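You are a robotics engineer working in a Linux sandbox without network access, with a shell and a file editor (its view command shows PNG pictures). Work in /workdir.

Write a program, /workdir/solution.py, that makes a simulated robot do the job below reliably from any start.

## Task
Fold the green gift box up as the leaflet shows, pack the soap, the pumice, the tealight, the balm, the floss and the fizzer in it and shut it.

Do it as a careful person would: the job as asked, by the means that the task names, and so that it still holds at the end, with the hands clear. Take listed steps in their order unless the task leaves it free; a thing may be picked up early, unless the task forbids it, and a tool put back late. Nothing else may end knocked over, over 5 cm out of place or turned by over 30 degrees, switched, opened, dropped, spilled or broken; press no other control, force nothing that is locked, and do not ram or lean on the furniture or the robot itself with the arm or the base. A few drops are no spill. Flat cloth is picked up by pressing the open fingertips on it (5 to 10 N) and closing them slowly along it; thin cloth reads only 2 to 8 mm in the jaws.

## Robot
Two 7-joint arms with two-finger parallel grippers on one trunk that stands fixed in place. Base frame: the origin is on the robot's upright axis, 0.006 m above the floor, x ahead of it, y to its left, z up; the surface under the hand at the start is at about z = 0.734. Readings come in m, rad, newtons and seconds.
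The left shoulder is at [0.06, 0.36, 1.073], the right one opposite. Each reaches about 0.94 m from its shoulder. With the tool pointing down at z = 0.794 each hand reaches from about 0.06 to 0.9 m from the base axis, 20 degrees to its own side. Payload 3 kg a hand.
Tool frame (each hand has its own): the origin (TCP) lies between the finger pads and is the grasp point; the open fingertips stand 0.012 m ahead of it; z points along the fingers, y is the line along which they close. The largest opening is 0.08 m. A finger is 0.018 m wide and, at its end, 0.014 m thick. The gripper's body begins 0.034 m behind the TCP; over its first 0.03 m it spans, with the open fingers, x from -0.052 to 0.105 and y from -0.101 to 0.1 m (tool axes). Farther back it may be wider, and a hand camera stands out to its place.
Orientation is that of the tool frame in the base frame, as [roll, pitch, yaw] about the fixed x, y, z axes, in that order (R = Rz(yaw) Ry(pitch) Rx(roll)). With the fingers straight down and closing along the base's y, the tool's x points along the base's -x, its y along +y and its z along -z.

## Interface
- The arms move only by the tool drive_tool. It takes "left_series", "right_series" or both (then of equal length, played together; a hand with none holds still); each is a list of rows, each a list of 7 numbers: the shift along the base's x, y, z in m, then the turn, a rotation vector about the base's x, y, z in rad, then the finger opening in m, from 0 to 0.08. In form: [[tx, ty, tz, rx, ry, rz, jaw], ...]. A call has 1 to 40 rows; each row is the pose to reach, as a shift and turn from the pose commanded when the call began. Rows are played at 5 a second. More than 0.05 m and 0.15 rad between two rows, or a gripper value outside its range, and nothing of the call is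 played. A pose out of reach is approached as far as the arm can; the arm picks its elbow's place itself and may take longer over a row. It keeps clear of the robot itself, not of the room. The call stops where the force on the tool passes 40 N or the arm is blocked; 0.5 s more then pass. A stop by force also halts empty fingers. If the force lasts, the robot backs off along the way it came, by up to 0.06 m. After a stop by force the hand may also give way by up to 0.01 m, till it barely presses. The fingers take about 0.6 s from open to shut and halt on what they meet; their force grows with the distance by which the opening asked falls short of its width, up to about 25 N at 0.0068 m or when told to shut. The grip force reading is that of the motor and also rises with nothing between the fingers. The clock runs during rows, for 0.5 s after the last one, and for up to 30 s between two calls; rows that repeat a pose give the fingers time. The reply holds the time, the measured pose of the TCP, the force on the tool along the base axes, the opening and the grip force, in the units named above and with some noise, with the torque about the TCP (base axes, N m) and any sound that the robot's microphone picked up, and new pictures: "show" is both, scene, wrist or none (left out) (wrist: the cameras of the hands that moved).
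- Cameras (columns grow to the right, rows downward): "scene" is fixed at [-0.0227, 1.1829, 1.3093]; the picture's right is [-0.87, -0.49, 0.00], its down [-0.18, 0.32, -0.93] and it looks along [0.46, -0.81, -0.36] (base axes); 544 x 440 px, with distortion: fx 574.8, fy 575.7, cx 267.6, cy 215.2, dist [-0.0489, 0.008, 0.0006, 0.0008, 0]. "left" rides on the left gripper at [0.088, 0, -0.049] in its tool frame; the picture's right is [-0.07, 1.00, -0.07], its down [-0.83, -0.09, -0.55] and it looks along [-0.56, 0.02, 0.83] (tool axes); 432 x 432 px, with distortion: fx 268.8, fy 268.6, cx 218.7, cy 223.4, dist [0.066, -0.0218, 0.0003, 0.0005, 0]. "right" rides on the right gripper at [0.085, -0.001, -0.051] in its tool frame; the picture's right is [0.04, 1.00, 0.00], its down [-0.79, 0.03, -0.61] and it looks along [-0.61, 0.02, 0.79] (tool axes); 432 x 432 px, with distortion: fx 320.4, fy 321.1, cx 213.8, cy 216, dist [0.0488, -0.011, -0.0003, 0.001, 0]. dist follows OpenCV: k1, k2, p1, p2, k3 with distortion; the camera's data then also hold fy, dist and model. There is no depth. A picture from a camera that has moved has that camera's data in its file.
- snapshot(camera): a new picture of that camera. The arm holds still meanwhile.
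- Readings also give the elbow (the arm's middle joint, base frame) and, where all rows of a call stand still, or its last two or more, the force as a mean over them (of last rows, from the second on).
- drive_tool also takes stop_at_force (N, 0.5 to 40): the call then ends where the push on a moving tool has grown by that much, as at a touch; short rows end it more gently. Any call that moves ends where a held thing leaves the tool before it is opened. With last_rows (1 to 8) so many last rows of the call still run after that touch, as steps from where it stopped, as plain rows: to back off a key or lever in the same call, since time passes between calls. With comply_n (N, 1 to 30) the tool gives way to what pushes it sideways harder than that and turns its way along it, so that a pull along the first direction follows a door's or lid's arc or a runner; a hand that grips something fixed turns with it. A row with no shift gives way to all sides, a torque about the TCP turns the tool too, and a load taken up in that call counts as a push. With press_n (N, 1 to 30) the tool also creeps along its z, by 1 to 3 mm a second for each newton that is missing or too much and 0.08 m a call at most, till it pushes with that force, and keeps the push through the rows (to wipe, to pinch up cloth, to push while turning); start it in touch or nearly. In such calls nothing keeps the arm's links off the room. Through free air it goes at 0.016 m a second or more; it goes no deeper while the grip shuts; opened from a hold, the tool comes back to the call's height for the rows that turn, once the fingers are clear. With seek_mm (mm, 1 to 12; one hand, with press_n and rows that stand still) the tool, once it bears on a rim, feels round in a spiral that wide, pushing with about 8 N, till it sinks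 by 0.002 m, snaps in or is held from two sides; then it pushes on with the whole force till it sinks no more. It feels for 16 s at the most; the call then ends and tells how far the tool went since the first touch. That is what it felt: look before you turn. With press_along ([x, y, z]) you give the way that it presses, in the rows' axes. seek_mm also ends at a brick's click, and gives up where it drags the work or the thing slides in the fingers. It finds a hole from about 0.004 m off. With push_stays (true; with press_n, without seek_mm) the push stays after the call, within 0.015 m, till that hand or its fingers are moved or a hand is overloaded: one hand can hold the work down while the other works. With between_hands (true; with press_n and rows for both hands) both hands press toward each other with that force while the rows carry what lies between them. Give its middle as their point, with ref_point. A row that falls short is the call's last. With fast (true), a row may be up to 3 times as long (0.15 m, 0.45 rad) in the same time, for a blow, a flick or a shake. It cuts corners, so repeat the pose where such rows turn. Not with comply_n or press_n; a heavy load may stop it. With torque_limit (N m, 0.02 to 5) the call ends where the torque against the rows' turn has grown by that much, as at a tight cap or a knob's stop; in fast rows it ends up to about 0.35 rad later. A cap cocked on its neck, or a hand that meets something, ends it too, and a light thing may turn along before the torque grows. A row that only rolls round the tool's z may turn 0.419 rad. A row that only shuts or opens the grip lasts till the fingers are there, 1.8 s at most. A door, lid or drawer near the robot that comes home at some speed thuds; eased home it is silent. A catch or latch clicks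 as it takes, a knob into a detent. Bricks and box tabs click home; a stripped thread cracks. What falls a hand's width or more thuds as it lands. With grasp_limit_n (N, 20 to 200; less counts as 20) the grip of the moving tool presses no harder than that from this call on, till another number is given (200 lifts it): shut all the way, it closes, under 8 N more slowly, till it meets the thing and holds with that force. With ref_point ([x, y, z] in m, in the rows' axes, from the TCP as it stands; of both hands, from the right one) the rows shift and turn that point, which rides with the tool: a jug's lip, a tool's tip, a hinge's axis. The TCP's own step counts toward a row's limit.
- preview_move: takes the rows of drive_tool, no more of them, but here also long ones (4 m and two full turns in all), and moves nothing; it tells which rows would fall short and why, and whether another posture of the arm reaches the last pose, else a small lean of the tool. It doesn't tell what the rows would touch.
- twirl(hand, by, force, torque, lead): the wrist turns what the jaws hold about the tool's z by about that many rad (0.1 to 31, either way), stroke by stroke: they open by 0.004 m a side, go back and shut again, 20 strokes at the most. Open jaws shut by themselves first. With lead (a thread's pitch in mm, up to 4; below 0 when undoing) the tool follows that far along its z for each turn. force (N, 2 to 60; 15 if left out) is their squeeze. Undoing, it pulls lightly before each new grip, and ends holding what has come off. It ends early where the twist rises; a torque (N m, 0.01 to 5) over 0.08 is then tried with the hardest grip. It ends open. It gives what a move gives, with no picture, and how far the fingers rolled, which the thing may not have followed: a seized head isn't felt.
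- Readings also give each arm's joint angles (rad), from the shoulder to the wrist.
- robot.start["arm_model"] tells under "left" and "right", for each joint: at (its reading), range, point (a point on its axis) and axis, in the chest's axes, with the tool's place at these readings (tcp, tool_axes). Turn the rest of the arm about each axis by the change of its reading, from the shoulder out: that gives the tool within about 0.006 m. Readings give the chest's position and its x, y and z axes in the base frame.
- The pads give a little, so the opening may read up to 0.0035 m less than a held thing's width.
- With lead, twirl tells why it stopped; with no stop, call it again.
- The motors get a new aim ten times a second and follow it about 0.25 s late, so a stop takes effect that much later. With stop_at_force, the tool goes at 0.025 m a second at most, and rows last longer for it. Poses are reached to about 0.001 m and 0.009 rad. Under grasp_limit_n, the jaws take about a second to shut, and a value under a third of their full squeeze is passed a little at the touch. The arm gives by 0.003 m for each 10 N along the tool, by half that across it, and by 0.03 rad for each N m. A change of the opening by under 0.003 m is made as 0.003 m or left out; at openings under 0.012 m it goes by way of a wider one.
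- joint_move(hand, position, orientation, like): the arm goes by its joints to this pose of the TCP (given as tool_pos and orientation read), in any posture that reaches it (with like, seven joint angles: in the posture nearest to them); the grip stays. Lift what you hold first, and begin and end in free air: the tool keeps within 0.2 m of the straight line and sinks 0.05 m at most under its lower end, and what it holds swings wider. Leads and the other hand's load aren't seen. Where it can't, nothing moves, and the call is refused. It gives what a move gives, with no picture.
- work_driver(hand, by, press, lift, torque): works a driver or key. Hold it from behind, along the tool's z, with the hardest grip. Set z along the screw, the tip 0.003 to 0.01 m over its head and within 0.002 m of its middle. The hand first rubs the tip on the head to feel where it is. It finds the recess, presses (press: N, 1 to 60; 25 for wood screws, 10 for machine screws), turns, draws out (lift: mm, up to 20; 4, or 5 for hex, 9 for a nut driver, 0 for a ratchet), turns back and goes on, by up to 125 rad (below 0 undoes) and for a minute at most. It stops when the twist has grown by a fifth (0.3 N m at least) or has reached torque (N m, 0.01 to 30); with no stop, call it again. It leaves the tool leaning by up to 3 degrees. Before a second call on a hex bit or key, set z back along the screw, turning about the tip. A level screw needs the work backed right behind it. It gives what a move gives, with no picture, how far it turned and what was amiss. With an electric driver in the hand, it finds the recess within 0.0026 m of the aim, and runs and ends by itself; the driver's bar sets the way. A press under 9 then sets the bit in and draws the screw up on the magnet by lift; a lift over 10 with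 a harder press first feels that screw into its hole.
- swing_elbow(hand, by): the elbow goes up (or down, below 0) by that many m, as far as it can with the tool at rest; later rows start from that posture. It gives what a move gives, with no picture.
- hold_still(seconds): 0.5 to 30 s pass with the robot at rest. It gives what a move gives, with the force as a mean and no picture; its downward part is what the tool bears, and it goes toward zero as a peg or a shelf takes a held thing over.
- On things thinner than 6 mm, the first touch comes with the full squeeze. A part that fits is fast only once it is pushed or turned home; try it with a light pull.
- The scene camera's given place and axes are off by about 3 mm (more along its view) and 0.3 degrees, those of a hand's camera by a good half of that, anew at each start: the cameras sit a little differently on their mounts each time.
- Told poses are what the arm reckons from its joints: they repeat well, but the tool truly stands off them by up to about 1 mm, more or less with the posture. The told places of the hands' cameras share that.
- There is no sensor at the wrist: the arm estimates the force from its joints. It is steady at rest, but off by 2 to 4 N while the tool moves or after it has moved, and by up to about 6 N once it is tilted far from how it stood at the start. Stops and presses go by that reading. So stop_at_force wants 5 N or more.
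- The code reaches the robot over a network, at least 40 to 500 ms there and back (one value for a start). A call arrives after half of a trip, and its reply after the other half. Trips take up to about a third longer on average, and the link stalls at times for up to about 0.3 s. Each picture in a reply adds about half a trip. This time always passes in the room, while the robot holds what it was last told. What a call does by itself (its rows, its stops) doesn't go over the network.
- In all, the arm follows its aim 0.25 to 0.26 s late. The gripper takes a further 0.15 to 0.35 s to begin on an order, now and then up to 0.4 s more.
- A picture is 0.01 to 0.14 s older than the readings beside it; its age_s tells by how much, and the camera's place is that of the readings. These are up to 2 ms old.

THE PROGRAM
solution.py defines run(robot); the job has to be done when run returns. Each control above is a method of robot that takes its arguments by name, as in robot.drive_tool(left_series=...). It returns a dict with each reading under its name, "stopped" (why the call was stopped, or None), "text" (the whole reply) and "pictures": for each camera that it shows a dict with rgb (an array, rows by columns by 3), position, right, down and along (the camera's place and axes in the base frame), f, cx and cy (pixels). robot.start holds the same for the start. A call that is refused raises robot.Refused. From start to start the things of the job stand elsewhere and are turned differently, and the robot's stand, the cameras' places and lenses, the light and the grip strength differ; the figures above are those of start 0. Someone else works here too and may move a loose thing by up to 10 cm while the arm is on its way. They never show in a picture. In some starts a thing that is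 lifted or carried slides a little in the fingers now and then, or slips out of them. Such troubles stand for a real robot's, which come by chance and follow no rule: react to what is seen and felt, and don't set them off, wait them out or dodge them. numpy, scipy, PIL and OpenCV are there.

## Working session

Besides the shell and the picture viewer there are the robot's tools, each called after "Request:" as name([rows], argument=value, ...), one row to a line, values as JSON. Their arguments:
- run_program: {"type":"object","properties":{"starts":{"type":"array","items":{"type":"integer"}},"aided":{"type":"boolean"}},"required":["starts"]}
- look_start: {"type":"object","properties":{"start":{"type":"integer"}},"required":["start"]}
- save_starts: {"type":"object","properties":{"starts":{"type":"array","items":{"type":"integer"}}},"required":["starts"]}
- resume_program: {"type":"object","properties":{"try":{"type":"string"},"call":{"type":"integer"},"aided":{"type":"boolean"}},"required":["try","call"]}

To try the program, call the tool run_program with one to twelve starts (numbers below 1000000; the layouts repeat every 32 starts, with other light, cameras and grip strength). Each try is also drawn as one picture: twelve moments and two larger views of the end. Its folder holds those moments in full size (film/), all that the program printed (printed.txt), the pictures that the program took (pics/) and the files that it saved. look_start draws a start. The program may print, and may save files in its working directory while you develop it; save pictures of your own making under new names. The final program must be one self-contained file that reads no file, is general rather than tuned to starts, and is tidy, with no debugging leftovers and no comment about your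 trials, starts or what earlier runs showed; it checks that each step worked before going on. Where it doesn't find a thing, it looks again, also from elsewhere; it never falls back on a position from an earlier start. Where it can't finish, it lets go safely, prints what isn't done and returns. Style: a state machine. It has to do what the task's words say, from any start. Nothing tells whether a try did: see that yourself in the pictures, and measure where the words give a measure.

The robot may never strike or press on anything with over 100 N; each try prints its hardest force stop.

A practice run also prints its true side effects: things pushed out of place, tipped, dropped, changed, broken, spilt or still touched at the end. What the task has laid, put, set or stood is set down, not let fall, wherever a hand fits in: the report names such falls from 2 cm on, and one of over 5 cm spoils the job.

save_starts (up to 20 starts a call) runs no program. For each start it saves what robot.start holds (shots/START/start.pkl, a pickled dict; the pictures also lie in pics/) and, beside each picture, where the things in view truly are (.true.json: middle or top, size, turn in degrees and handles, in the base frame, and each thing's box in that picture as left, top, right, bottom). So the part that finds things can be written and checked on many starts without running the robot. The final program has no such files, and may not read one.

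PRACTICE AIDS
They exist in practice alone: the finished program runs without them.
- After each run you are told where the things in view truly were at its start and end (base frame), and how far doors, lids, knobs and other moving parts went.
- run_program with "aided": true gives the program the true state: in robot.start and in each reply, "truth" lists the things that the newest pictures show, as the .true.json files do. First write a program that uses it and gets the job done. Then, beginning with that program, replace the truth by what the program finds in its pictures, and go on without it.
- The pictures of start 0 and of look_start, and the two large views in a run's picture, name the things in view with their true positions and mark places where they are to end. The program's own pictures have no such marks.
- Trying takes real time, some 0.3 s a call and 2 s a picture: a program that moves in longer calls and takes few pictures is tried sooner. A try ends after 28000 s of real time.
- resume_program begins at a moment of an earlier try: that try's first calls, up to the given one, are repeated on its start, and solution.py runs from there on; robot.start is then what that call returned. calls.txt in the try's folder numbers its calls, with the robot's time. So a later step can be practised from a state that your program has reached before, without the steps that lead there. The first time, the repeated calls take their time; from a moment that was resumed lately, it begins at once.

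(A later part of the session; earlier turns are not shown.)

```bash
cd /workdir && ls && wc -l src/* && cat dev/use
```

```text
dev
pics
runs
shots
solution.py
src
start0
  215 src/a_geometry.py
  220 src/b_box.py
  141 src/c_things.py
   97 src/d_arms.py
  257 src/e_strokes.py
  106 src/f_handling.py
  385 src/g_job.py
 1421 total
#!/bin/bash
cd /workdir; dev/mk
printf "import sys; sys.path.insert(0,'/workdir/dev')\nimport shim\ndef run(robot): shim.run(robot,%s)\n" "$1" > solution.py
cd dev; python -c "import shim"; python -m pyflakes main.py 2>/dev/null
```

```bash
cd /workdir && cat src/d_arms.py src/e_strokes.py
```

```text
# ---------------------------------------------------------------- moving

# Joint angles with the hand 420 and 670 from the shoulder. Wide elbows keep the wrists apart and off their
# straight position while both hands work on the box; with the elbows up, a hand turns and reaches farthest.
ELBOWS_WIDE = vec(-63, 55, 101, 145, -61, 67, -11), vec(-31, 57, 72, 94, -56, 73, -38)
ELBOWS_UP = vec(25, -12, 10, 150, 0, 40, -55), vec(18, 28, 5, 98, 0, 54, -65)


class Trouble(Exception):
    """A step went wrong and may be tried again."""


class GiveUp(Exception):
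    """The job can't be finished."""


class Arms:
    """Both arms, known by their sides k, and the pose that each was last told."""

    def __init__(self, robot):
        self.robot, self.reply, self.sounds, self.postures = robot, robot.start, '', ELBOWS_UP
        self.camera_errors = dict.fromkeys(SIDE, np.zeros(6))
        self.aim = dict.fromkeys(SIDE, pose((0, 0, 0), jaw=80))
        self.aim = {k: self.measured(k) for k in SIDE}
        views = {k: View(robot.start['pictures'][side], self.aim[k]) for k, side in SIDE.items()}
        self.mounts = {k: ((views[k].eye - q[:3]) @ axes(q), axes(q).T @ views[k].axes) for k, q in self.aim.items()}

    def measured(self, k):
        place, turn, width = (np.asarray(self.reply[f'{SIDE[k]}_{name}']) for name in ('tool_pos', 'orientation', 'width'))
        return np.r_[1000 * place, angles(Rotation.from_euler('xyz', turn).as_matrix(), self.aim[k][3]), 1000 * width]

    def held_up(self, k):
        """How far something keeps the hand above its aim."""
        return self.measured(k)[2] - self.aim[k][2]

    def facing(self, k, eye, target, down=(1, 0, 0)):
        """The pose in which the hand's camera looks from `eye` at `target`."""
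        along = unit(np.subtract(target, eye))
        right = unit(np.cross(down, along))
        place, camera_axes = self.mounts[k]
        return pose(eye, *angles(np.c_[right, np.cross(along, right), along] @ camera_axes.T, 180), 80, place)

    def go(self, paths, step=30, turn=8, wait=0, **options):
        """Lead the hands through their poses together, by `step` mm and `turn` degrees a row at most."""
        paths = {k: np.atleast_2d(path) for k, path in paths.items()}
        rows = [{k: self.aim[k] for k in paths}]
        for i in range(max(map(len, paths.values()))):
            last, goals = rows[-1], {k: path[min(i, len(path) - 1)] for k, path in paths.items()}
            ways = [np.abs(goals[k] - last[k]) for k in paths]
            count = int(max(max(np.linalg.norm(w[:3]) / step, np.hypot(w[3] + w[5], w[4]) / turn) for w in ways) - 1e-6) + 1
            rows += [{k: opened(last[k] + (goals[k] - last[k]) * n / count, goals[k][6]) for k in paths}
                     for n in range(1, count + 1)]
        rows = rows[1:] + rows[-1:] * wait
        for first in range(0, len(rows), 40):
            self.play(rows[first:first + 40], options)

    def play(self, rows, options):
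        def change(start, q):
            turn = Rotation.from_matrix(axes(q) @ axes(start).T).as_rotvec()
            return np.r_[(q - start)[:3] / 1000, turn, q[6] / 1000].tolist()

        series = {f'{SIDE[k]}_series': [change(self.aim[k], row[k]) for row in rows] for k in rows[0]}
        self.order('drive_tool', rows[-1], **series, **options)

    def order(self, control, goals, **arguments):
        try:
            self.reply = getattr(self.robot, control)(**arguments)
        except self.robot.Refused as refusal:
            raise Trouble(refusal) from None
        self.aim.update(goals)
        self.sounds += str(self.reply.get('heard', ''))
        if self.reply['stopped'] or 'out of reach' in self.reply['text']:
            self.aim = {k: opened(self.measured(k), self.aim[k][6]) for k in SIDE}
            raise Trouble(self.reply['stopped'] or 'a pose is out of reach')

    def travel(self, goals, z, **options):
        """Rise to this height, cross over and come down on the goals."""
        self.go({k: [raised(self.aim[k], z), raised(goal, z), goal] for k, goal in goals.items()}, 36, **options)

    def settle(self, goals, z, postures=None):
        """Travel to goals that lie in free air, and there take up these postures or regain the last ones."""
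        postures = self.postures = postures or self.postures
        with suppress(Trouble):
            self.travel(goals, z)
        for k, q in goals.items():
            like = postures[0] + (postures[1] - postures[0]) * (np.linalg.norm(from_shoulder(k, q)) - 420) / 250
            off = np.degrees(self.reply[f'{SIDE[k]}_joint angles']) - like
            if abs(off[1]) > 8 or np.abs(off).max() > 30 or not np.allclose(self.aim[k][:6], q[:6]):
                turn = Rotation.from_matrix(axes(q)).as_euler('xyz')
                self.order('joint_move', {k: opened(q, self.aim[k][6])}, hand=SIDE[k], position=(q[:3] / 1000).tolist(),
                           orientation=turn.tolist(), like=np.radians(like).tolist())

    def look(self, sides=SIDE):
        pictures = {k: self.robot.snapshot(camera=SIDE[k])['pictures'][SIDE[k]] for k in sides}
        return [View(pictures[k], self.measured(k)).corrected(self.camera_errors[k]) for k in sides]


# ---------------------------------------------------------------- strokes on the box

INNER_EDGE, OUTER_EDGE = (-HALF, 0, TIP), (HALF, 0, TIP)    # of the fingertips


def clamp(frame, k, x, y, z, tilt=0):
    """A hand's pose against the box's side, leaned inward if it is far away."""
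    for lean in range(0, 25, 2):
        q = frame.side(k, x, y, z, tilt - lean, at=INNER_EDGE)
        if np.linalg.norm(from_shoulder(k, q[:3] - 207 * axes(q)[:, 2])) < REACH:
            break
    return q


def slide(arms, box, way):
    """Take the box between both hands and slide it along the table through these frames."""
    about = -1 if abs(wrap(box.yaw + 90)) > 100 else 1
    way = [Frame(frame.origin, frame.yaw + 90 * (about - 1)) for frame in way]

    def grip(frame, k, gap, lift=0):
        fold = box.folds[f'{SIDE[about * k]} side']
        if fold > 60:
            return clamp(frame, k, 93 + min(gap, 0) + 2 * max(gap, 0), about * 20, 1 + lift, 2)
        return clamp(frame, k, 91.5 + 37 * cosd(fold) + gap, about * 25, lift - 0.5)

    arms.go({k: grip(way[0], k, 9, 60) for k in SIDE})
    arms.go({k: grip(way[0], k, 8, 5) for k in SIDE}, 12)
    arms.go({k: [grip(way[0], k, 7), grip(way[0], k, -1.8)] for k in SIDE}, 3, wait=1)
    arms.go({k: [grip(frame, k, -1.8) for frame in way[1:]] for k in SIDE}, 11, 3.5, wait=1)
    arms.go({k: grip(way[-1], k, 7, 1) for k in SIDE}, 5)
    arms.go({k: grip(way[-1], k, 9, 60) for k in SIDE})


def raise_side(arms, box, k, seconds):
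    """Lift a side from under the table's edge and crease it well past upright."""
    def under(reach, z, y=-52, tilt=30):
        return box.side(k, 91.5 + reach, y, z, tilt, at=(-HALF, 0, 3))

    def lifting(angle, y=-52):
        return under(37 * cosd(angle) + 1.5 * sind(angle), 37 * sind(angle), y)

    def pushing(angle, tilt=8, radius=29):
        c, s = cosd(angle), sind(angle)
        return box.side(k, 91.5 + radius * c + 1.5 * s, -10, 1.5 + radius * s - 1.5 * c, tilt, at=INNER_EDGE)

    def holding(z):
        return box.side(-k, 42, 40, z, 13, 30, OUTER_EDGE)

    arms.go({-k: [holding(60), holding(7)], k: [under(50, 60, tilt=12), under(50, 10)]}, 20)
    arms.go({-k: holding(-5), k: under(50, 0)}, 2.5)
    arms.go({k: [*map(lifting, range(0, 71, 10)), lifting(85, -30), pushing(112, 25), pushing(125, 15)]}, 5, 4)
    arms.go({k: [pushing(140), pushing(162)]}, 2, 4, wait=5 * seconds)
    arms.go({k: [pushing(140), pushing(115, radius=31), pushing(100, radius=55)]}, 8)
    arms.go({-k: holding(60), k: pushing(90, radius=80)}, 20)


def fold_ears(arms, box, k, ends):
    """Sweep a side's ears (-1 the front one, 1 the back one) round until they lie against it."""
    def holding(z):
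        return box.side(-k, 60, 25, z, 5, 30, OUTER_EDGE)

    def sweep(end, angle, radius, corner, z, x=93):
        c, s = cosd(angle), sind(angle)
        return box.side(k, x - radius * s + 1.5 * c, end * (61 + radius * c + 1.5 * s), z, 8,
                        at=(corner * HALF, -19 * end, -4))

    arms.go({-k: [holding(60), holding(7)], k: sweep(ends[0], 0, 24, -1, 80, 140)})
    arms.go({-k: holding(-3)}, 2.5)
    for end in ends:
        arms.go({k: [sweep(end, 0, 24, -1, z, 140) for z in (80, 32)]}, 20)
        arms.go({k: [sweep(end, *stage) for stage in (
            (0, 36, -1, 32), (30, 38, -1, 32), (60, 37, -1, 33), (90, 35, -1, 35),
            (105, 19, 1, 36), (125, 27, 1, 35), (145, 31, 1, 34), (160, 32, 1, 34))]}, 8, wait=12)
        arms.go({k: [sweep(end, *stage) for stage in ((120, 33, 1, 34), (80, 33, 1, 38), (70, 35, 1, 80))]}, 12)
    arms.go({-k: holding(60)}, 20)


def roll_front(arms, box, k):
    """Raise the front wall, then roll its top and inner wall over the ears and down inside."""
    def holding(z):
        return box.side(-k, 36, 86, z, 6, 80, OUTER_EDGE)

    def under(y, z, x=87, tilt=35):
        return box.side(k, x, y, z, tilt, 36, (-HALF, 36.4, -2))

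    def behind(wall, top, radius, gap=1.5):
        c, s = cosd(wall + top), sind(wall + top)
        return box.side(k, 50, -64 - 38 * cosd(wall) - radius * c - gap * s, 1.5 + 38 * sind(wall) + radius * s - gap * c,
                        10, 40, (0, 20 + THICK, TIP))

    def over(angle):
        c, s = cosd(angle), sind(angle)
        return box.side(k, 50, -57 + 25 * c + 1.5 * s, 41 - 25 * s + 1.5 * c, 10, 40, (0, 20, TIP))

    def astride(y, jaw, z=4.5):
        return box.side(k, 50, y, z, 8, jaw, (0, jaw / 2, TIP))

    arms.go({-k: [holding(60), holding(7)], k: [under(-128, 80, 110, 15), under(-128, 10, 110)]}, 20)
    arms.go({-k: holding(-5), k: under(-128, -1, 110)}, 2.5)
    arms.go({k: [under(*yz) for yz in ((-128, -1), (-126, 22), (-113, 44), (-95, 58), (-78, 63), (-62, 64))]}, 6, wait=12)
    arms.go({k: [under(-95, 58), under(-118, 45), under(-150, 45, 90), behind(30, 0, 35, 8)]}, 11)
    arms.go({k: [behind(60, 0, 35), behind(90, 0, 35, 5), behind(90, 20, 35), behind(90, 45, 36), behind(90, 70, 40),
                 *map(over, (0, 25, 50, 70)), astride(-42, 40, 10)]}, 3, 4)
    arms.go({k: [astride(-40, jaw) for jaw in (40, 36, 32, 28, 25)]}, 4, wait=1)
    arms.go({-k: holding(60)}, 15)
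    for y, jaw in ((-45.5, 20), (-49.5, 16), (-53.5, 12), (-57.5, 6)):
        arms.go({k: astride(y, jaw)}, 3, wait=2)
    closed = arms.measured(k)[6]
    arms.go({k: astride(-45.5, 30)}, wait=3)
    arms.go({k: astride(-45.5, 30, 70)}, 15)
    return closed


def lock_front(arms, box, k):
    """Pinch the double wall so that its tabs meet their slots, and press them home; gives its height."""
    def pinching(jaw, z=6):
        return box.side(k, 62, -60.5, z, 12, jaw)

    def pressing(z):
        return box.side(-k, 62, -58, z, 12, at=(0, 7, TIP))

    arms.go({-k: pressing(70), k: pinching(34, 70)})
    arms.go({-k: pressing(50), k: pinching(34)}, 12)
    for jaw in (13, 0):
        arms.go({k: pinching(jaw)}, wait=3)
    arms.go({-k: pressing(33)}, 2.5, wait=2)
    arms.go({k: pinching(13)}, wait=3)
    arms.go({-k: pressing(31)}, 2.5, wait=8)
    height = 31 + arms.held_up(-k)
    arms.go({-k: [pressing(48), pressing(70)], k: [pinching(30), pinching(30, 70)]}, 8)
    return height


def front_grip(box, k, z=12, jaw=0):
    return box.side(k, 62, -60.5, z, 10, jaw)


def take_front(arms, box, k, other):
    arms.go({k: [front_grip(box, k, 70, 30), front_grip(box, k, 12, 30)], -k: other}, 20)
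    arms.go({k: [front_grip(box, k, 12, 14), front_grip(box, k)]}, wait=4)


def leave_front(arms, box, k):
    arms.go({k: front_grip(box, k, 12, 30)}, wait=3)
    arms.go({k: front_grip(box, k, 70, 30)}, 20)


def crease_wing(arms, box, k):
    """Stand the back wall and lid up, pinch a wing and turn it inward."""
    def under(angle, x=100, tilt=35, jaw=80, radius=126):
        return box.side(k, x, 65.5 + radius * cosd(angle), radius * sind(angle) - 21.5, tilt, jaw, (-HALF, jaw / 2, TIP))

    def pinching(angle, jaw=0, back=0):
        return box.side(k, 86.7 + 9 * cosd(angle), 64 - 9 * sind(angle), 117, 25, jaw, (-HALF, 0, TIP + back), swing=-angle)

    back = box.folds['back']
    take_front(arms, box, -k, box.side(k, 160, 110, 130, 20, 80))
    if back < 35:
        tipping = [swung(front_grip(box, -k), box.point(0, -65.5), box.turn[:, 0], angle) for angle in (0, 10, 20)]
        arms.go({-k: tipping}, turn=4)
        arms.go({k: [under(37, 140, 28), under(37)]}, 15)
        arms.go({-k: tipping[::-1]}, turn=4)
    else:
        arms.go({k: [under(37, 140, 28), under(min(back - 9, 37), 115), under(min(back - 9, 37))]}, 15)
    arms.go({-k: front_grip(box, -k, 10)})
    arms.go({k: [under(50), under(65), under(80, 98, 30), under(90, 96, 25, radius=138)]}, 10, wait=5)
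    arms.go({k: [under(90, 96, 25, jaw, 138) for jaw in (70, 60, 50, 40, 30, 20, 12)] + [pinching(0)]}, wait=4)
    arms.go({k: list(map(pinching, range(15, 106, 15)))}, wait=12)
    arms.go({k: [pinching(80), pinching(60), pinching(60, 25)]}, wait=3)
    arms.go({k: pinching(60, 25, 60)}, 10)
    arms.go({k: box.side(k, 130, 50, 190, 5, 30)})
    leave_front(arms, box, -k)


def crease_flap(arms, box, k):
    """Pinch the lid's flap from above and bend it inward."""
    def pinching(angle, jaw=0, roll=0, out=0, up=0):
        return box.side(k, 45, 64 + 156.3 * cosd(angle) + out, 1.5 + 156.3 * sind(angle) + up, 10, jaw, (0, 0, TIP + 4), roll)

    slope = box.folds['back'] + 0.76 * box.folds['lid']
    take_front(arms, box, -k, pinching(slope, 70, 0, 10, 70))
    arms.go({-k: front_grip(box, -k, 10), k: pinching(slope, 70, 0, 10)}, 15)
    arms.go({k: [pinching(slope, jaw, 0, min(10, jaw / 2 - 1.5)) for jaw in (50, 35, 28, 22, 16, 10, 3, 0)]}, wait=3)
    arms.go({k: [pinching(35, roll=15), pinching(22, roll=35)]}, 8, 5, wait=12)
    arms.go({k: [pinching(35), pinching(35, 40)]}, 8, 5, wait=3)
    arms.go({k: pinching(45, 40, up=70)}, 10)
    leave_front(arms, box, -k)


def ridge(slope):
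    """Where (y, z) the crease between lid and flap is while the back wall stands and the lid slopes so."""
    return vec(64 - 118.3 * cosd(slope), 41 + 118.3 * sind(slope))


def lower_lid(arms, box, k):
    """Swing the lid over by its flap and lead it down with the wings squeezed between the sides."""
    def holding(z):
        return box.side(-k, 20, -60, z, 38, at=OUTER_EDGE, swing=-58)

    def leading(yz, x=48):
        return leaned(k, box.side(k, x, *yz, 0, 66, (HALF, -33, TIP), -27, -90), box.point(k * x, *yz))

    def on_flap(back, lid, radius=13):
        turns = np.cumsum([back, lid, 60, -90])
        return vec(64, 1.5) + vec(38, 118.3, radius, 1.5) @ np.c_[cosd(turns), sind(turns)]

    def on_ridge(slope, squeeze=0):
        return leading(ridge(slope) - (slope / 8, 0), 48 - squeeze)

    def on_wing(slope, squeeze=0):
        return box.side(-k, 107 - squeeze, *(ridge(slope) - (0, 32)), 4, at=(-HALF, -THICK, TIP))

    start = on_flap(box.folds['back'], box.folds['lid'])
    stages = [stage for stage in ((45, 2), (57, 5), (69, 8), (80, 12), (87, 17), (90, 25, 11))
              if on_flap(*stage)[0] < start[0] - 5]
    arms.go({-k: [holding(110), holding(52)], k: [leading(start + (22, 70)), leading(start + (22, 0))]})
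    arms.go({-k: holding(31)}, 2.5)
    arms.go({k: [leading(start)] + [leading(on_flap(*stage)) for stage in stages] + [on_ridge(54)]}, 9)
    arms.go({-k: [holding(70), box.side(-k, 145, -58, 85, 12, swing=-28), on_wing(54, -43), on_wing(54)]}, 20)
    steps = ((54, 21), (44, 21), (34, 21), (24, 21), (23, 8))
    arms.go({k: [on_ridge(*step) for step in steps], -k: [on_wing(*step) for step in steps]}, 4)


def at_front(box, k, y, z):
    return box.side(k, 15, y, z, 15, 80, INNER_EDGE, swing=-90)


def tuck_flap(arms, box, k):
    """While one hand cages the lid and the back wall, the other pushes the flap in behind the front wall."""
    def caging(slope, up=0, back=0):
        q = box.side(-k, -8, 65.5, 0, 8, 80, (-HALF, 40, TIP), -22, 45)
        _, y, z = box.local(finger(q, -k)).T
        return shifted(q, box.turn @ (0, back, up + np.max(41 + (64 - y) * sind(slope) / cosd(slope) - z)))

    def on_flap(angle):
        c, s = cosd(angle - 20), sind(angle - 20)
        return at_front(box, k, *(ridge(20) + (-22 * c - 1.5 * s, -1.5 - 22 * s + 1.5 * c)))

    arms.go({-k: [raised(arms.aim[-k], box.origin[2] + 110), caging(20, 60, 14), caging(20, 10, 14)]}, 15)
    arms.go({-k: caging(20)}, 3)
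    arms.go({k: [raised(arms.aim[k], box.origin[2] + 115), at_front(box, k, -72, 100), at_front(box, k, -72, 78)]}, 15)
    arms.go({k: list(map(on_flap, (60, 75, 90, 112)))}, 4, wait=1)
    arms.go({k: at_front(box, k, -49, 44), -k: caging(10, -2)}, 2, wait=1)
    arms.go({k: [at_front(box, k, -62, 50), at_front(box, k, -62, 80)], -k: caging(6, -2)}, 8)
    arms.go({-k: caging(6, 10, 5)}, 8)
    arms.go({-k: shifted(caging(6, 110, 10), -60 * k * box.turn[:, 0])}, 15)


def press_lid(arms, box, k):
    """Press the lid home near its front; gives its height there."""
    arms.go({k: [at_front(box, k, -40, 80), at_front(box, k, -40, 62)]}, 12)
    arms.go({k: at_front(box, k, -40, 39.5)}, 2.5, wait=6)
    height = 35 + arms.held_up(k)
    arms.go({k: at_front(box, k, -40, 100)}, 12)
    return height
```

```bash
cd /workdir && cat src/f_handling.py src/g_job.py
```

```text
# ---------------------------------------------------------------- handling the things

SLOTS = {'soap': (-5, -21, 179), 'pumice': (-54, -12, 62), 'tealight': (51, 37, 133),   # x, y and the jaws' line,
         'balm': (-41, 32, 159), 'floss': (49, -16, 44), 'fizzer': (6, 33, 135)}        # with room for the fingers
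GRIP_HEIGHT = 6     # of the fingertips above a thing's foot


def fingers(q, rise=0):
    return np.r_[finger(q, -1, rise), finger(q, 1, rise)]


def room_among(things, points):
    """The least distance from each set of points to any of the things."""
    return np.min([thing.distance(points).min(-1) for thing in things] + [np.full(points.shape[:-2], 99)], 0)


def room_for_fingers(box, points):
    """The least distance from each set of points to the upper edges of the open box's walls and back ears."""
    x, y, _ = np.moveaxis(box.local(points), -1, 0)
    return np.min([89 - abs(x), y + 55.5, 80 - y, np.maximum(44 - abs(x), 59.5 - y)], (0, -1))


def room_for_lid(box, points):
    """The least distance from each set of points to where the wings, the flap and the back wall go."""
    x, y, _ = np.moveaxis(box.local(points), -1, 0)
    return np.min([85 - abs(x), y + 52.3, 59.5 - y], (0, -1))


def is_inside(box, places):
    x, y, _ = np.moveaxis(box.local(places), -1, 0)
    return (box.folds['front'] > 60) & (abs(x) < 91) & (-64 < y) & (y < 90)


def width_of(thing, heading):
    return np.ptp(thing.outline()[0] @ rz(heading)[:, 1])


def choose_grip(k, thing, others, box):
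    """The best pose in which to take the thing: across it, with room for the fingers and the camera."""
    ahead = 180 + np.degrees(np.arctan2(*from_shoulder(k, thing.place)[1::-1]))
    turns = range(0, 360, 10 if thing.round else 90 if thing.flat else 180)
    choices = []
    for turn, play in itertools.product(turns, (18, 8)):
        heading = ahead + 45 * k + wrap(thing.yaw + turn - ahead - 45 * k)
        width, tips = width_of(thing, heading), thing.place + (0, 0, thing.size[2] - min(thing.size) + GRIP_HEIGHT)
        q = leaned(k, pose(tips, heading, jaw=width + play), tips)
        q = shifted(q, (0, 0, max(0, thing.place[2] + 3 - fingers(q)[:, 2].min())))
        camera = q[:3] + np.array([(105, y, -31) for y in (-15, 0, 15)]) @ axes(q).T
        height = camera[:, 2].min() - thing.place[2]
        rooms = [8, room_among(others, fingers(q, 12)), height - 8, max(height - 22, room_among(others, camera))]
        if is_inside(box, thing.place):
            rooms.append(room_for_fingers(box, fingers(q, 26)))
        elif box.is_begun():
            rooms.append(box.distance(fingers(q, 26)).min())
        bite = thing.place[2] + thing.size[2] - fingers(opened(q, width))[:, 2].max()
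        if abs(heading - ahead - 45 * k) < 150:
            choices.append((min(rooms) + bite / 2 + play / 4 - width / 4 - abs(heading - 180 - 45 * k) / 60, len(choices), q))
    return max(choices)[2]


def choose_slot(thing, others, box):
    """The thing as it is to lie in the box: near its slot, or else wherever it and the fingers have room."""
    x, y, line = SLOTS[thing.name]
    near = itertools.product(np.arange(x - 6, x + 7), np.arange(y - 6, y + 7))
    places = np.array([box.point(*xy, 3) for xy in (*near, *itertools.product(range(-68, 69, 4), range(-36, 45, 4)))])
    off = np.linalg.norm(places - box.point(x, y, 3), axis=1)
    choices = []
    for turn in range(-90, 90, 6):
        laid = replace(thing, place=np.zeros(3), yaw=box.yaw + line + 90 + turn)
        q = pose((0, 0, GRIP_HEIGHT), laid.yaw, jaw=laid.size[1])
        ring, low, high = (places[:, None] + points for points in (laid.outline(24)[0], fingers(q, 8), fingers(q, 26)))
        room = np.minimum(room_among(others, ring), room_for_lid(box, ring))
        room = np.min([room, room_for_fingers(box, high), np.maximum(room_among(others, low), room - 8)], 0)
        score = np.minimum(room, 4) - 3 * np.tanh((off + abs(turn) / 3) / 9)
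        choices.append((score.max(), turn, replace(laid, place=places[score.argmax()], score=room[score.argmax()])))
    return max(choices)[2]


def lift_way(box, k, place):
    """Where a carried thing's foot passes between this place and the box's side, clear of walls and lid."""
    x, y, _ = box.local(place)
    if not box.is_begun():
        return [box.point(x, y, 32)]
    if abs(x) < 150 and y < 90:
        return [box.point(x, y, 54), box.point(k * 140, 0, 54)]
    return [box.point(x, y, 32)] + [box.point(k * max(k * x, 240), y, 32), box.point(k * 240, 20, 32)] * int(y > 20)


def set_down(arms, k, goal, play):
    """Lower the held thing until it stands, a little aside if it lands on a rim, and open the jaws by `play`."""
    for aside in (0, 3.5, -3.5):
        low = shifted(goal, aside * axes(goal)[:, 0] - (0, 0, 0.5))
        above = raised(low, arms.aim[k][2] + 3 * bool(aside))
        try:
            arms.go({k: [raised(arms.aim[k], above[2]), above, low]}, 5, stop_at_force=8)
        except Trouble:
            arms.go({k: opened(arms.aim[k], 0)}, wait=1)
        width = arms.measured(k)[6]
        if width < 10:
            raise Trouble('the thing has left the fingers')
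        if arms.measured(k)[2] < goal[2] + 9:
            arms.go({k: opened(arms.aim[k], width + play)}, wait=3)
            return
    raise Trouble('something is under the thing')


# ---------------------------------------------------------------- the job

SURVEY = ((340, 450, 450), (600, 450, 720), (600, 160, 720), (450, 160, 460))   # a camera's x and y, and the x it faces
OVER_EDGE, ON_TABLE, TURNING = 25, 108, 140     # how far behind the table's edge the box is worked on
SIDES = ('left side', 'right side')
EARS = ('left front ear', 'left back ear', 'right front ear', 'right back ear')
FRONT = ('front', 'top', 'inner')
LID = ('back', 'lid', 'flap', 'left wing', 'right wing')


class Job:
    """The state machine. A state looks, does what is still to do and returns the state to go on with."""

    def __init__(self, robot):
        self.arms, self.tries = Arms(robot), Counter()
        self.table, self.edge, self.edge_range, self.first_views = 736.0, None, [200, 660], []
        self.box, self.unchanged = None, []     # the box as it should be, and as it is if the last stroke failed
        self.things, self.contents, self.tumbled, self.carrying = {}, {}, set(), None
        self.to_do = ['fold the box', 'pack the things', 'shut the box']

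    def run(self):
        state = self.find_box
        try:
            while state:
                try:
                    state = state()
                except Trouble as trouble:
                    print(f'{state.__name__}: {trouble}')
                    self.let_go()
                    self.insist(state.__name__.replace('_', ' '), 12 if state == self.pack else 8)
        except GiveUp as reason:
            self.let_go()
            print(f"Could not {reason}. Not done: {', '.join(self.to_do)}.")

    def may_try(self, what, times):
        self.tries[what] += 1
        return self.tries[what] <= times

    def insist(self, what, times):
        if not self.may_try(what, times):
            raise GiveUp(what)

    def expect(self, folds):
        """Note what the next stroke is to bring about; gives the box as it is before that."""
        self.unchanged, self.box = [self.box], self.box.folded(folds)
        return self.unchanged[0]

    # -- states

    def find_box(self):
        self.first_views = self.survey()
        blank = Box((0, 0, self.table), 0).found_in(self.first_views)
        if blank is None:
            raise Trouble('the flat box is not to be seen')
        self.box = blank.snapped(self.first_views, z_spread=30)
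        self.edge_range[1], _, self.table = self.box.origin
        return self.feel_table

    def feel_table(self):
        """Feel for table just behind the edge that was seen, and for air just before it."""
        self.edge = find_table_edge([self.first_views[:2], self.first_views[2:]], self.table, *self.edge_range)
        self.note_things(self.first_views)

        def room(k, x):
            point = self.edge.point(k * x, -5)[None]
            return min(room_among(self.things.values(), point), self.box.distance(point)[0], 45) - abs(x - 170) / 100

        spots = {k: max(range(120, 380, 10), key=lambda x: room(k, x)) for k in SIDE}

        def probe(y):
            self.arms.travel({k: self.edge.side(k, x, y, 25) for k, x in spots.items()}, self.table + 60)
            for z, step in ((9, 6), (-5, 2)):
                self.arms.go({k: self.edge.side(k, x, y, z) for k, x in spots.items()}, step, wait=1)
            return np.array([self.arms.held_up(k) for k in SIDE])

        behind = probe(-5)
        if behind.min() < 1.5:
            self.edge_range[0] = self.edge.origin[0] + 4
        elif probe(-24).max() > 1.5:
            self.edge_range[1] = self.edge.origin[0] - 4
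        else:
            self.table = self.edge.origin[2] = self.box.origin[2] = self.table + behind.mean() - 5
            return self.check_cameras
        raise Trouble("the table's edge is not where it was seen")

    def check_cameras(self):
        self.hover(ELBOWS_UP)
        views = self.arms.look()
        blank = self.box.fitted(views)
        earlier = self.first_views if np.linalg.norm(blank.origin - self.box.origin) < 7 else self.survey()
        self.arms.camera_errors = camera_errors(blank, earlier + views)
        return self.raise_sides

    def raise_sides(self):
        self.see_box([name for name in SIDES + EARS if self.box.folds[name]])
        for k, side in SIDE.items():
            step = f'raise the {side} side'
            if self.box.folds[f'{side} side'] < (84, 80, 76, 65)[self.tries[step]]:
                if self.is_ready(OVER_EDGE, k):
                    self.insist(step, 3)
                    box = self.expect({f'{side} side': 92, f'{side} front ear': -33, f'{side} back ear': -33})
                    raise_side(self.arms, box, k, 9 * self.tries[step])
                return self.raise_sides
        return self.turn_ears

    def turn_ears(self):
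        self.see_box(SIDES + EARS)
        for k, side in reversed(SIDE.items()):
            ears = {end: name for end, name in ((-1, f'{side} front ear'), (1, f'{side} back ear'))
                    if self.box.folds[name] < 62}
            if ears:
                if self.is_ready(ON_TABLE, k):
                    self.insist(f'turn the {side} ears in', 3)
                    fold_ears(self.arms, self.expect(dict.fromkeys(ears.values(), 85)), k, list(ears))
                return self.turn_ears
        self.slide_box(ON_TABLE, -1)    # taking it between the hands stands the sides straight again
        return self.fold_front

    def fold_front(self):
        self.see_box(SIDES + FRONT if self.box.folds['front'] else SIDES)
        if self.box.folds['front'] > 80 and self.box.folds['top'] + self.box.folds['inner'] > 150:
            return self.seat_tabs
        if self.is_ready(ON_TABLE, -1):
            self.insist('fold the front wall', 3)
            roll_front(self.arms, self.expect({'front': 90, 'top': 75, 'inner': 103}), -1)
        return self.fold_front

    def seat_tabs(self):
        step = "seat the front wall's tabs"
        self.insist(step, 5)
        height = lock_front(self.arms, self.box, (-1) ** self.tries[step])
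        if 'click' not in self.arms.sounds and height > 41.5:
            return self.fold_front
        self.box = self.box.folded(dict.fromkeys(FRONT + SIDES + ('left front ear', 'right front ear'), 90))
        return self.crease_lid

    def crease_lid(self):
        self.see_box(LID if self.box.folds['back'] else ())
        nearer = self.hand_for(self.box.point(0, 220))
        for k, name in ((1, 'right wing'), (-1, 'left wing'), (nearer, 'flap')):
            if self.box.folds[name] < 30:
                if self.is_ready(ON_TABLE):
                    self.insist(f'crease the {name}', 3)
                    box = self.expect({name: 56, 'back': 33 if name == 'flap' else 44})
                    (crease_flap if name == 'flap' else crease_wing)(self.arms, box, k)
                return self.crease_lid
        self.to_do = ['pack the things', 'shut the box']
        return self.pack

    def pack(self):
        self.see_contents(self.see_box(LID))
        for name in KINDS:
            if not self.is_packed(name):
                self.insist(f'pack the {name}', 8)
                self.hover(ELBOWS_UP)
                self.move_thing(name, [], into_box=True)
                return self.pack
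        self.to_do = ['shut the box']
        return self.shut_lid

    def shut_lid(self):
        self.insist('shut the lid', 4)
        self.hover(ELBOWS_WIDE)
        box = self.expect(dict.fromkeys(LID, 90))
        k = 1 if (wrap(box.yaw + 90) > 0) == (box.origin[0] > 500) else -1     # so that the other arm has room
        if box.folds['back'] + box.folds['lid'] < 150:
            lower_lid(self.arms, box, k)
        tuck_flap(self.arms, box, k)
        press_lid(self.arms, box, k)
        return self.check_lid

    def check_lid(self):
        self.see_box(LID)
        if self.box.folds['back'] + self.box.folds['lid'] < 176:
            return self.shut_lid
        print('The box is folded, packed and shut.')
        return None

    # -- looking

    def survey(self):
        """Views of the whole table; each survey is taken from a little elsewhere."""
        self.tries['survey'] += 1
        aside = 40 * ((self.tries['survey'] - 1) % 3)
        self.arms.go({k: raised(q, self.table + 330) for k, q in self.arms.aim.items()})
        views = []
        for x, y, target in SURVEY:
            self.arms.go({k: self.arms.facing(k, (x, -k * (y + aside), self.table + 410), (target, -k * y, self.table))
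                          for k in SIDE}, 45)
            views += self.arms.look()
        return views

    def hover(self, postures=None, lift=0):
        """Bring both hands to where their cameras see the box from either side."""
        x, y, _ = self.edge.local(self.box.point(0, 50))
        frame = Frame(self.edge.point(x, max(y, 75)), self.edge.yaw)
        self.arms.settle({k: leaned(k, frame.side(k, 110, 0, 195 + lift, 0, 80), frame.origin) for k in SIDE},
                         self.table + 110, postures)

    def see_box(self, names):
        """Look at the box, and update its place and the named creases."""
        for lift in (0, 0, 60, 0):
            self.hover(lift=lift)
            views = self.arms.look()
            box = self.box.fitted(views, names)
            box = max([box] + [other.fitted(views, names) for other in self.unchanged], key=lambda b: b.merit(views))
            if box.support(views) > 0.4:
                moved, self.box, self.unchanged = np.linalg.norm(box.origin - self.box.origin), box, []
                if moved < 30:
                    return views
            elif lift:
                self.hover(ELBOWS_UP)
                self.box = self.box.found_in(self.survey()) or self.box
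        raise Trouble("the box doesn't look as it should")

    def is_on_table(self, places):
        depth = self.edge.local(places)[..., 1]
        return (depth > 0) & (depth < 520)

    def note_things(self, views):
        middles = [view.eye + view.axes[:, 2] * (self.table - view.eye[2]) / view.axes[2, 2] for view in views]
        self.things.update(find_things([Patch(view, middle, 300) for view, middle in zip(views, middles)],
                                       self.is_on_table))

    def see_contents(self, views):
        patches = [Patch(view, self.box.point(0, 10, 3), 120) for view in views]
        found = find_things(patches, lambda places: is_inside(self.box, places))
        self.contents = {name: thing.snapped(views) for name, thing in found.items()}
        self.things.update(self.contents)

    def is_packed(self, name):
        return name in self.contents

    def hand_for(self, place):
        return min(SIDE, key=lambda k: np.linalg.norm(from_shoulder(k, place)))

    def look_down(self, place):
        """One hand's view from right above this place, while the other hand stands aside."""
        k = self.hand_for(place)
        q = pose((*place[:2], self.table + 215), 180 + 90 * k, -20, 0, 80, self.arms.mounts[k][0])
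        self.arms.travel({k: leaned(k, q, place), -k: self.edge.side(-k, 400, 150, 195, 0, 80)}, self.table + 140)
        return self.arms.look([k])[0]

    def see_thing(self, name):
        """Where the thing lies now: where it was last seen, or wherever a new survey shows it."""
        for _ in range(4):
            if name in self.things:
                last = self.things[name]
                floor = vec(*last.place[:2], self.table + 3 * is_inside(self.box, last.place))
                view = self.look_down(floor)
                found = find_things([Patch(view, floor, 150)], self.is_on_table)
                self.things.update({other: thing for other, thing in found.items() if not is_inside(self.box, thing.place)})
                if name in found:
                    self.things[name] = found[name].snapped([view])
                    if np.linalg.norm(found[name].place - floor) < 30:
                        return self.things[name]
                    continue
            self.note_things(self.survey())
        raise Trouble(f'the {name} is not to be seen')

    # -- making room

    def stand(self, depth, k):
        """Where the box is to stand: square to the edge, within reach and not too near the shoulder on side k."""
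        aside = next((x for x in range(0, 70, 5)
                      if not k or np.linalg.norm(from_shoulder(k, self.edge.point(k * (240 - x), -30))) > 305), 70)
        return Frame(self.edge.point(-k * aside, min(depth, max(85, 580 - self.edge.origin[0]))), self.edge.yaw)

    def is_ready(self, depth, k=0):
        """Whether the box and the arms are ready for a stroke of hand k; if not, takes a step toward that."""
        x, y, _ = self.stand(depth, k).local(self.box.origin)
        slack = 1 if depth == OVER_EDGE else 2
        if abs(x) > 12 * slack or abs(y) > 5 * slack or abs(wrap(self.box.yaw - self.edge.yaw)) > 2.5 * slack:
            self.slide_box(depth, k)
            return False
        self.hover(ELBOWS_WIDE)
        return True

    def slide_box(self, depth, k):
        """Clear the way and slide the box to its stand; a reversed box only half way round."""
        turn, goal = wrap(self.box.yaw + 90), self.stand(depth, k)
        if abs(turn) > 100:
            goal = Frame(self.edge.point(0, TURNING), -90 + 90 * np.sign(turn))
        way = [self.box.toward(goal, share) for share in np.linspace(0, 1, 11)]
        if not self.clear(way):
            self.insist('slide the box into place', 16)
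            self.hover(ELBOWS_WIDE)
            box, self.box = self.expect({}), Box(way[-1].origin, way[-1].yaw, self.box.folds)
            slide(self.arms, box, way)

    def room_from_work(self, places, way):
        """How far these places lie outside of where the hands work and where the box is to slide."""
        x, y, _ = self.edge.local(places).T
        left, right = (self.edge.local(self.stand(0, k).origin)[0] for k in (1, -1))
        rooms = [np.max([0.6 * left - 245 - x, x - 0.6 * right - 245, y - 400], 0)]
        for frame in way:
            x, y, _ = frame.local(places).T
            rooms += [Box(frame.origin, frame.yaw, self.box.folds).distance(places) - 42,
                      np.hypot(abs(x) - 145, y - 25) - 62]
        return np.min(rooms, 0)

    def clear(self, way):
        """Put aside the things that lie in the way; tells whether there were any."""
        while len(self.things) < len(KINDS) and self.may_try('find all the things', 2):
            self.note_things(self.survey())
        in_the_way = [thing for thing in self.things.values()
                      if thing.name not in self.contents and self.room_from_work(thing.place, way) < 0]
        if in_the_way:
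            self.hover(ELBOWS_UP)
        for thing in sorted(in_the_way, key=lambda thing: thing.place[0]):
            self.insist(f'put the {thing.name} aside', 6)
            self.move_thing(thing.name, way)
        return bool(in_the_way)

    def free_place(self, k, thing, others, way):
        places = np.array([self.edge.point(k * x, y) for x in range(260, 580, 15) for y in range(80, 340, 15)])
        ends = [-400, 400] + [other.place[1] for other in self.things.values()]
        rooms = [self.room_from_work(places, way) - 20, (room_among(others, places[:, None]) - 70) / 2,
                 REACH - 60 - np.array([np.linalg.norm(from_shoulder(k, place)) for place in places]),
                 places[:, 1] - min(ends), max(ends) - places[:, 1]]
        return places[np.argmax(np.minimum(rooms, 0).sum(0) - np.linalg.norm(places - thing.place, axis=1) / 30)]

    # -- carrying

    def move_thing(self, name, way, into_box=False):
        """Carry the thing into the box, or else to a free place from which it can be packed."""
        thing = self.see_thing(name)
        k, others = self.hand_for(thing.place), [other for other in self.things.values() if other.name != name]
        grip = choose_grip(k, thing, others, self.box)
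        across = thing.round or abs(wrap(grip[3] - thing.yaw, 180)) < 10
        if into_box and thing.flat and across and np.abs(grip[4:6]).max() < 1:
            laid = choose_slot(thing, [other for other in others if is_inside(self.box, other.place)], self.box)
            goal = pose(laid.place + (0, 0, GRIP_HEIGHT), 180 + 22 * k + wrap(laid.yaw - 22 * k, 180))
        else:
            laid = replace(thing, place=self.free_place(k, thing, others, way))
            goal = opened(shifted(grip, laid.place - thing.place), 0)
        self.take(k, thing, grip)
        self.carry(k, laid, goal)

    def take(self, k, thing, grip):
        self.arms.travel({k: shifted(grip, (0, 0, 55))}, self.table + 130)
        seen = find_things([Patch(self.arms.look([k])[0], thing.place, 70)], self.is_on_table).get(thing.name)
        if seen is None or np.linalg.norm(seen.place - thing.place) > 12:
            raise Trouble(f'the {thing.name} is no longer under the hand')
        self.arms.go({k: grip}, 5, stop_at_force=12)
        self.arms.go({k: opened(grip, 0)}, wait=3, grasp_limit_n=20)
        if abs(self.arms.measured(k)[6] + 1 - width_of(thing, grip[3])) > 6:
            self.arms.go({k: grip}, wait=2)
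            raise Trouble(f'the {thing.name} is not in the grip as it should be')
        self.carrying = k, thing, opened(grip, 0)

    def carry(self, k, laid, goal):
        """Carry what the hand holds to where it is to lie, and set it down there."""
        start, lead = opened(self.arms.aim[k], 0), goal[:3] - laid.place
        self.arms.go({k: [np.r_[point + lead, start[3:]] for point in lift_way(self.box, k, start[:3] - lead)]
                      + [np.r_[point + lead, goal[3:]] for point in lift_way(self.box, k, laid.place)[::-1]]}, 24)
        set_down(self.arms, k, goal, 5 if is_inside(self.box, laid.place) else 16)
        self.things[laid.name], self.carrying = laid, None
        self.arms.go({k: shifted(self.arms.aim[k], (0, 0, 60))}, 15, grasp_limit_n=200)

    def let_go(self):
        """Put back what is carried, open the hands and draw them clear."""
        if self.carrying:
            k, thing, grip = self.carrying
            with suppress(Trouble):
                self.arms.go({k: opened(self.arms.aim[k], 0)}, wait=3)
                if self.arms.measured(k)[6] > 10:
                    self.carry(k, thing, grip)
        if self.carrying:
            self.things[thing.name] = replace(thing, place=vec(*self.arms.aim[k][:2], self.table))
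            self.tumbled.add(thing.name)
            self.carrying = None
        for k in SIDE:
            with suppress(Trouble):
                q = opened(self.arms.aim[k], max(25, self.arms.measured(k)[6] + 4))
                self.arms.go({k: q}, wait=3, grasp_limit_n=200)
        for k in SIDE:
            with suppress(Trouble):
                q = self.arms.aim[k]
                back = shifted(q, -40 * axes(q)[:, 2] * (q[2] < self.table + 170))
                self.arms.go({k: [back, raised(back, self.table + 170)]}, 10)


def run(robot):
    Job(robot).run()
```

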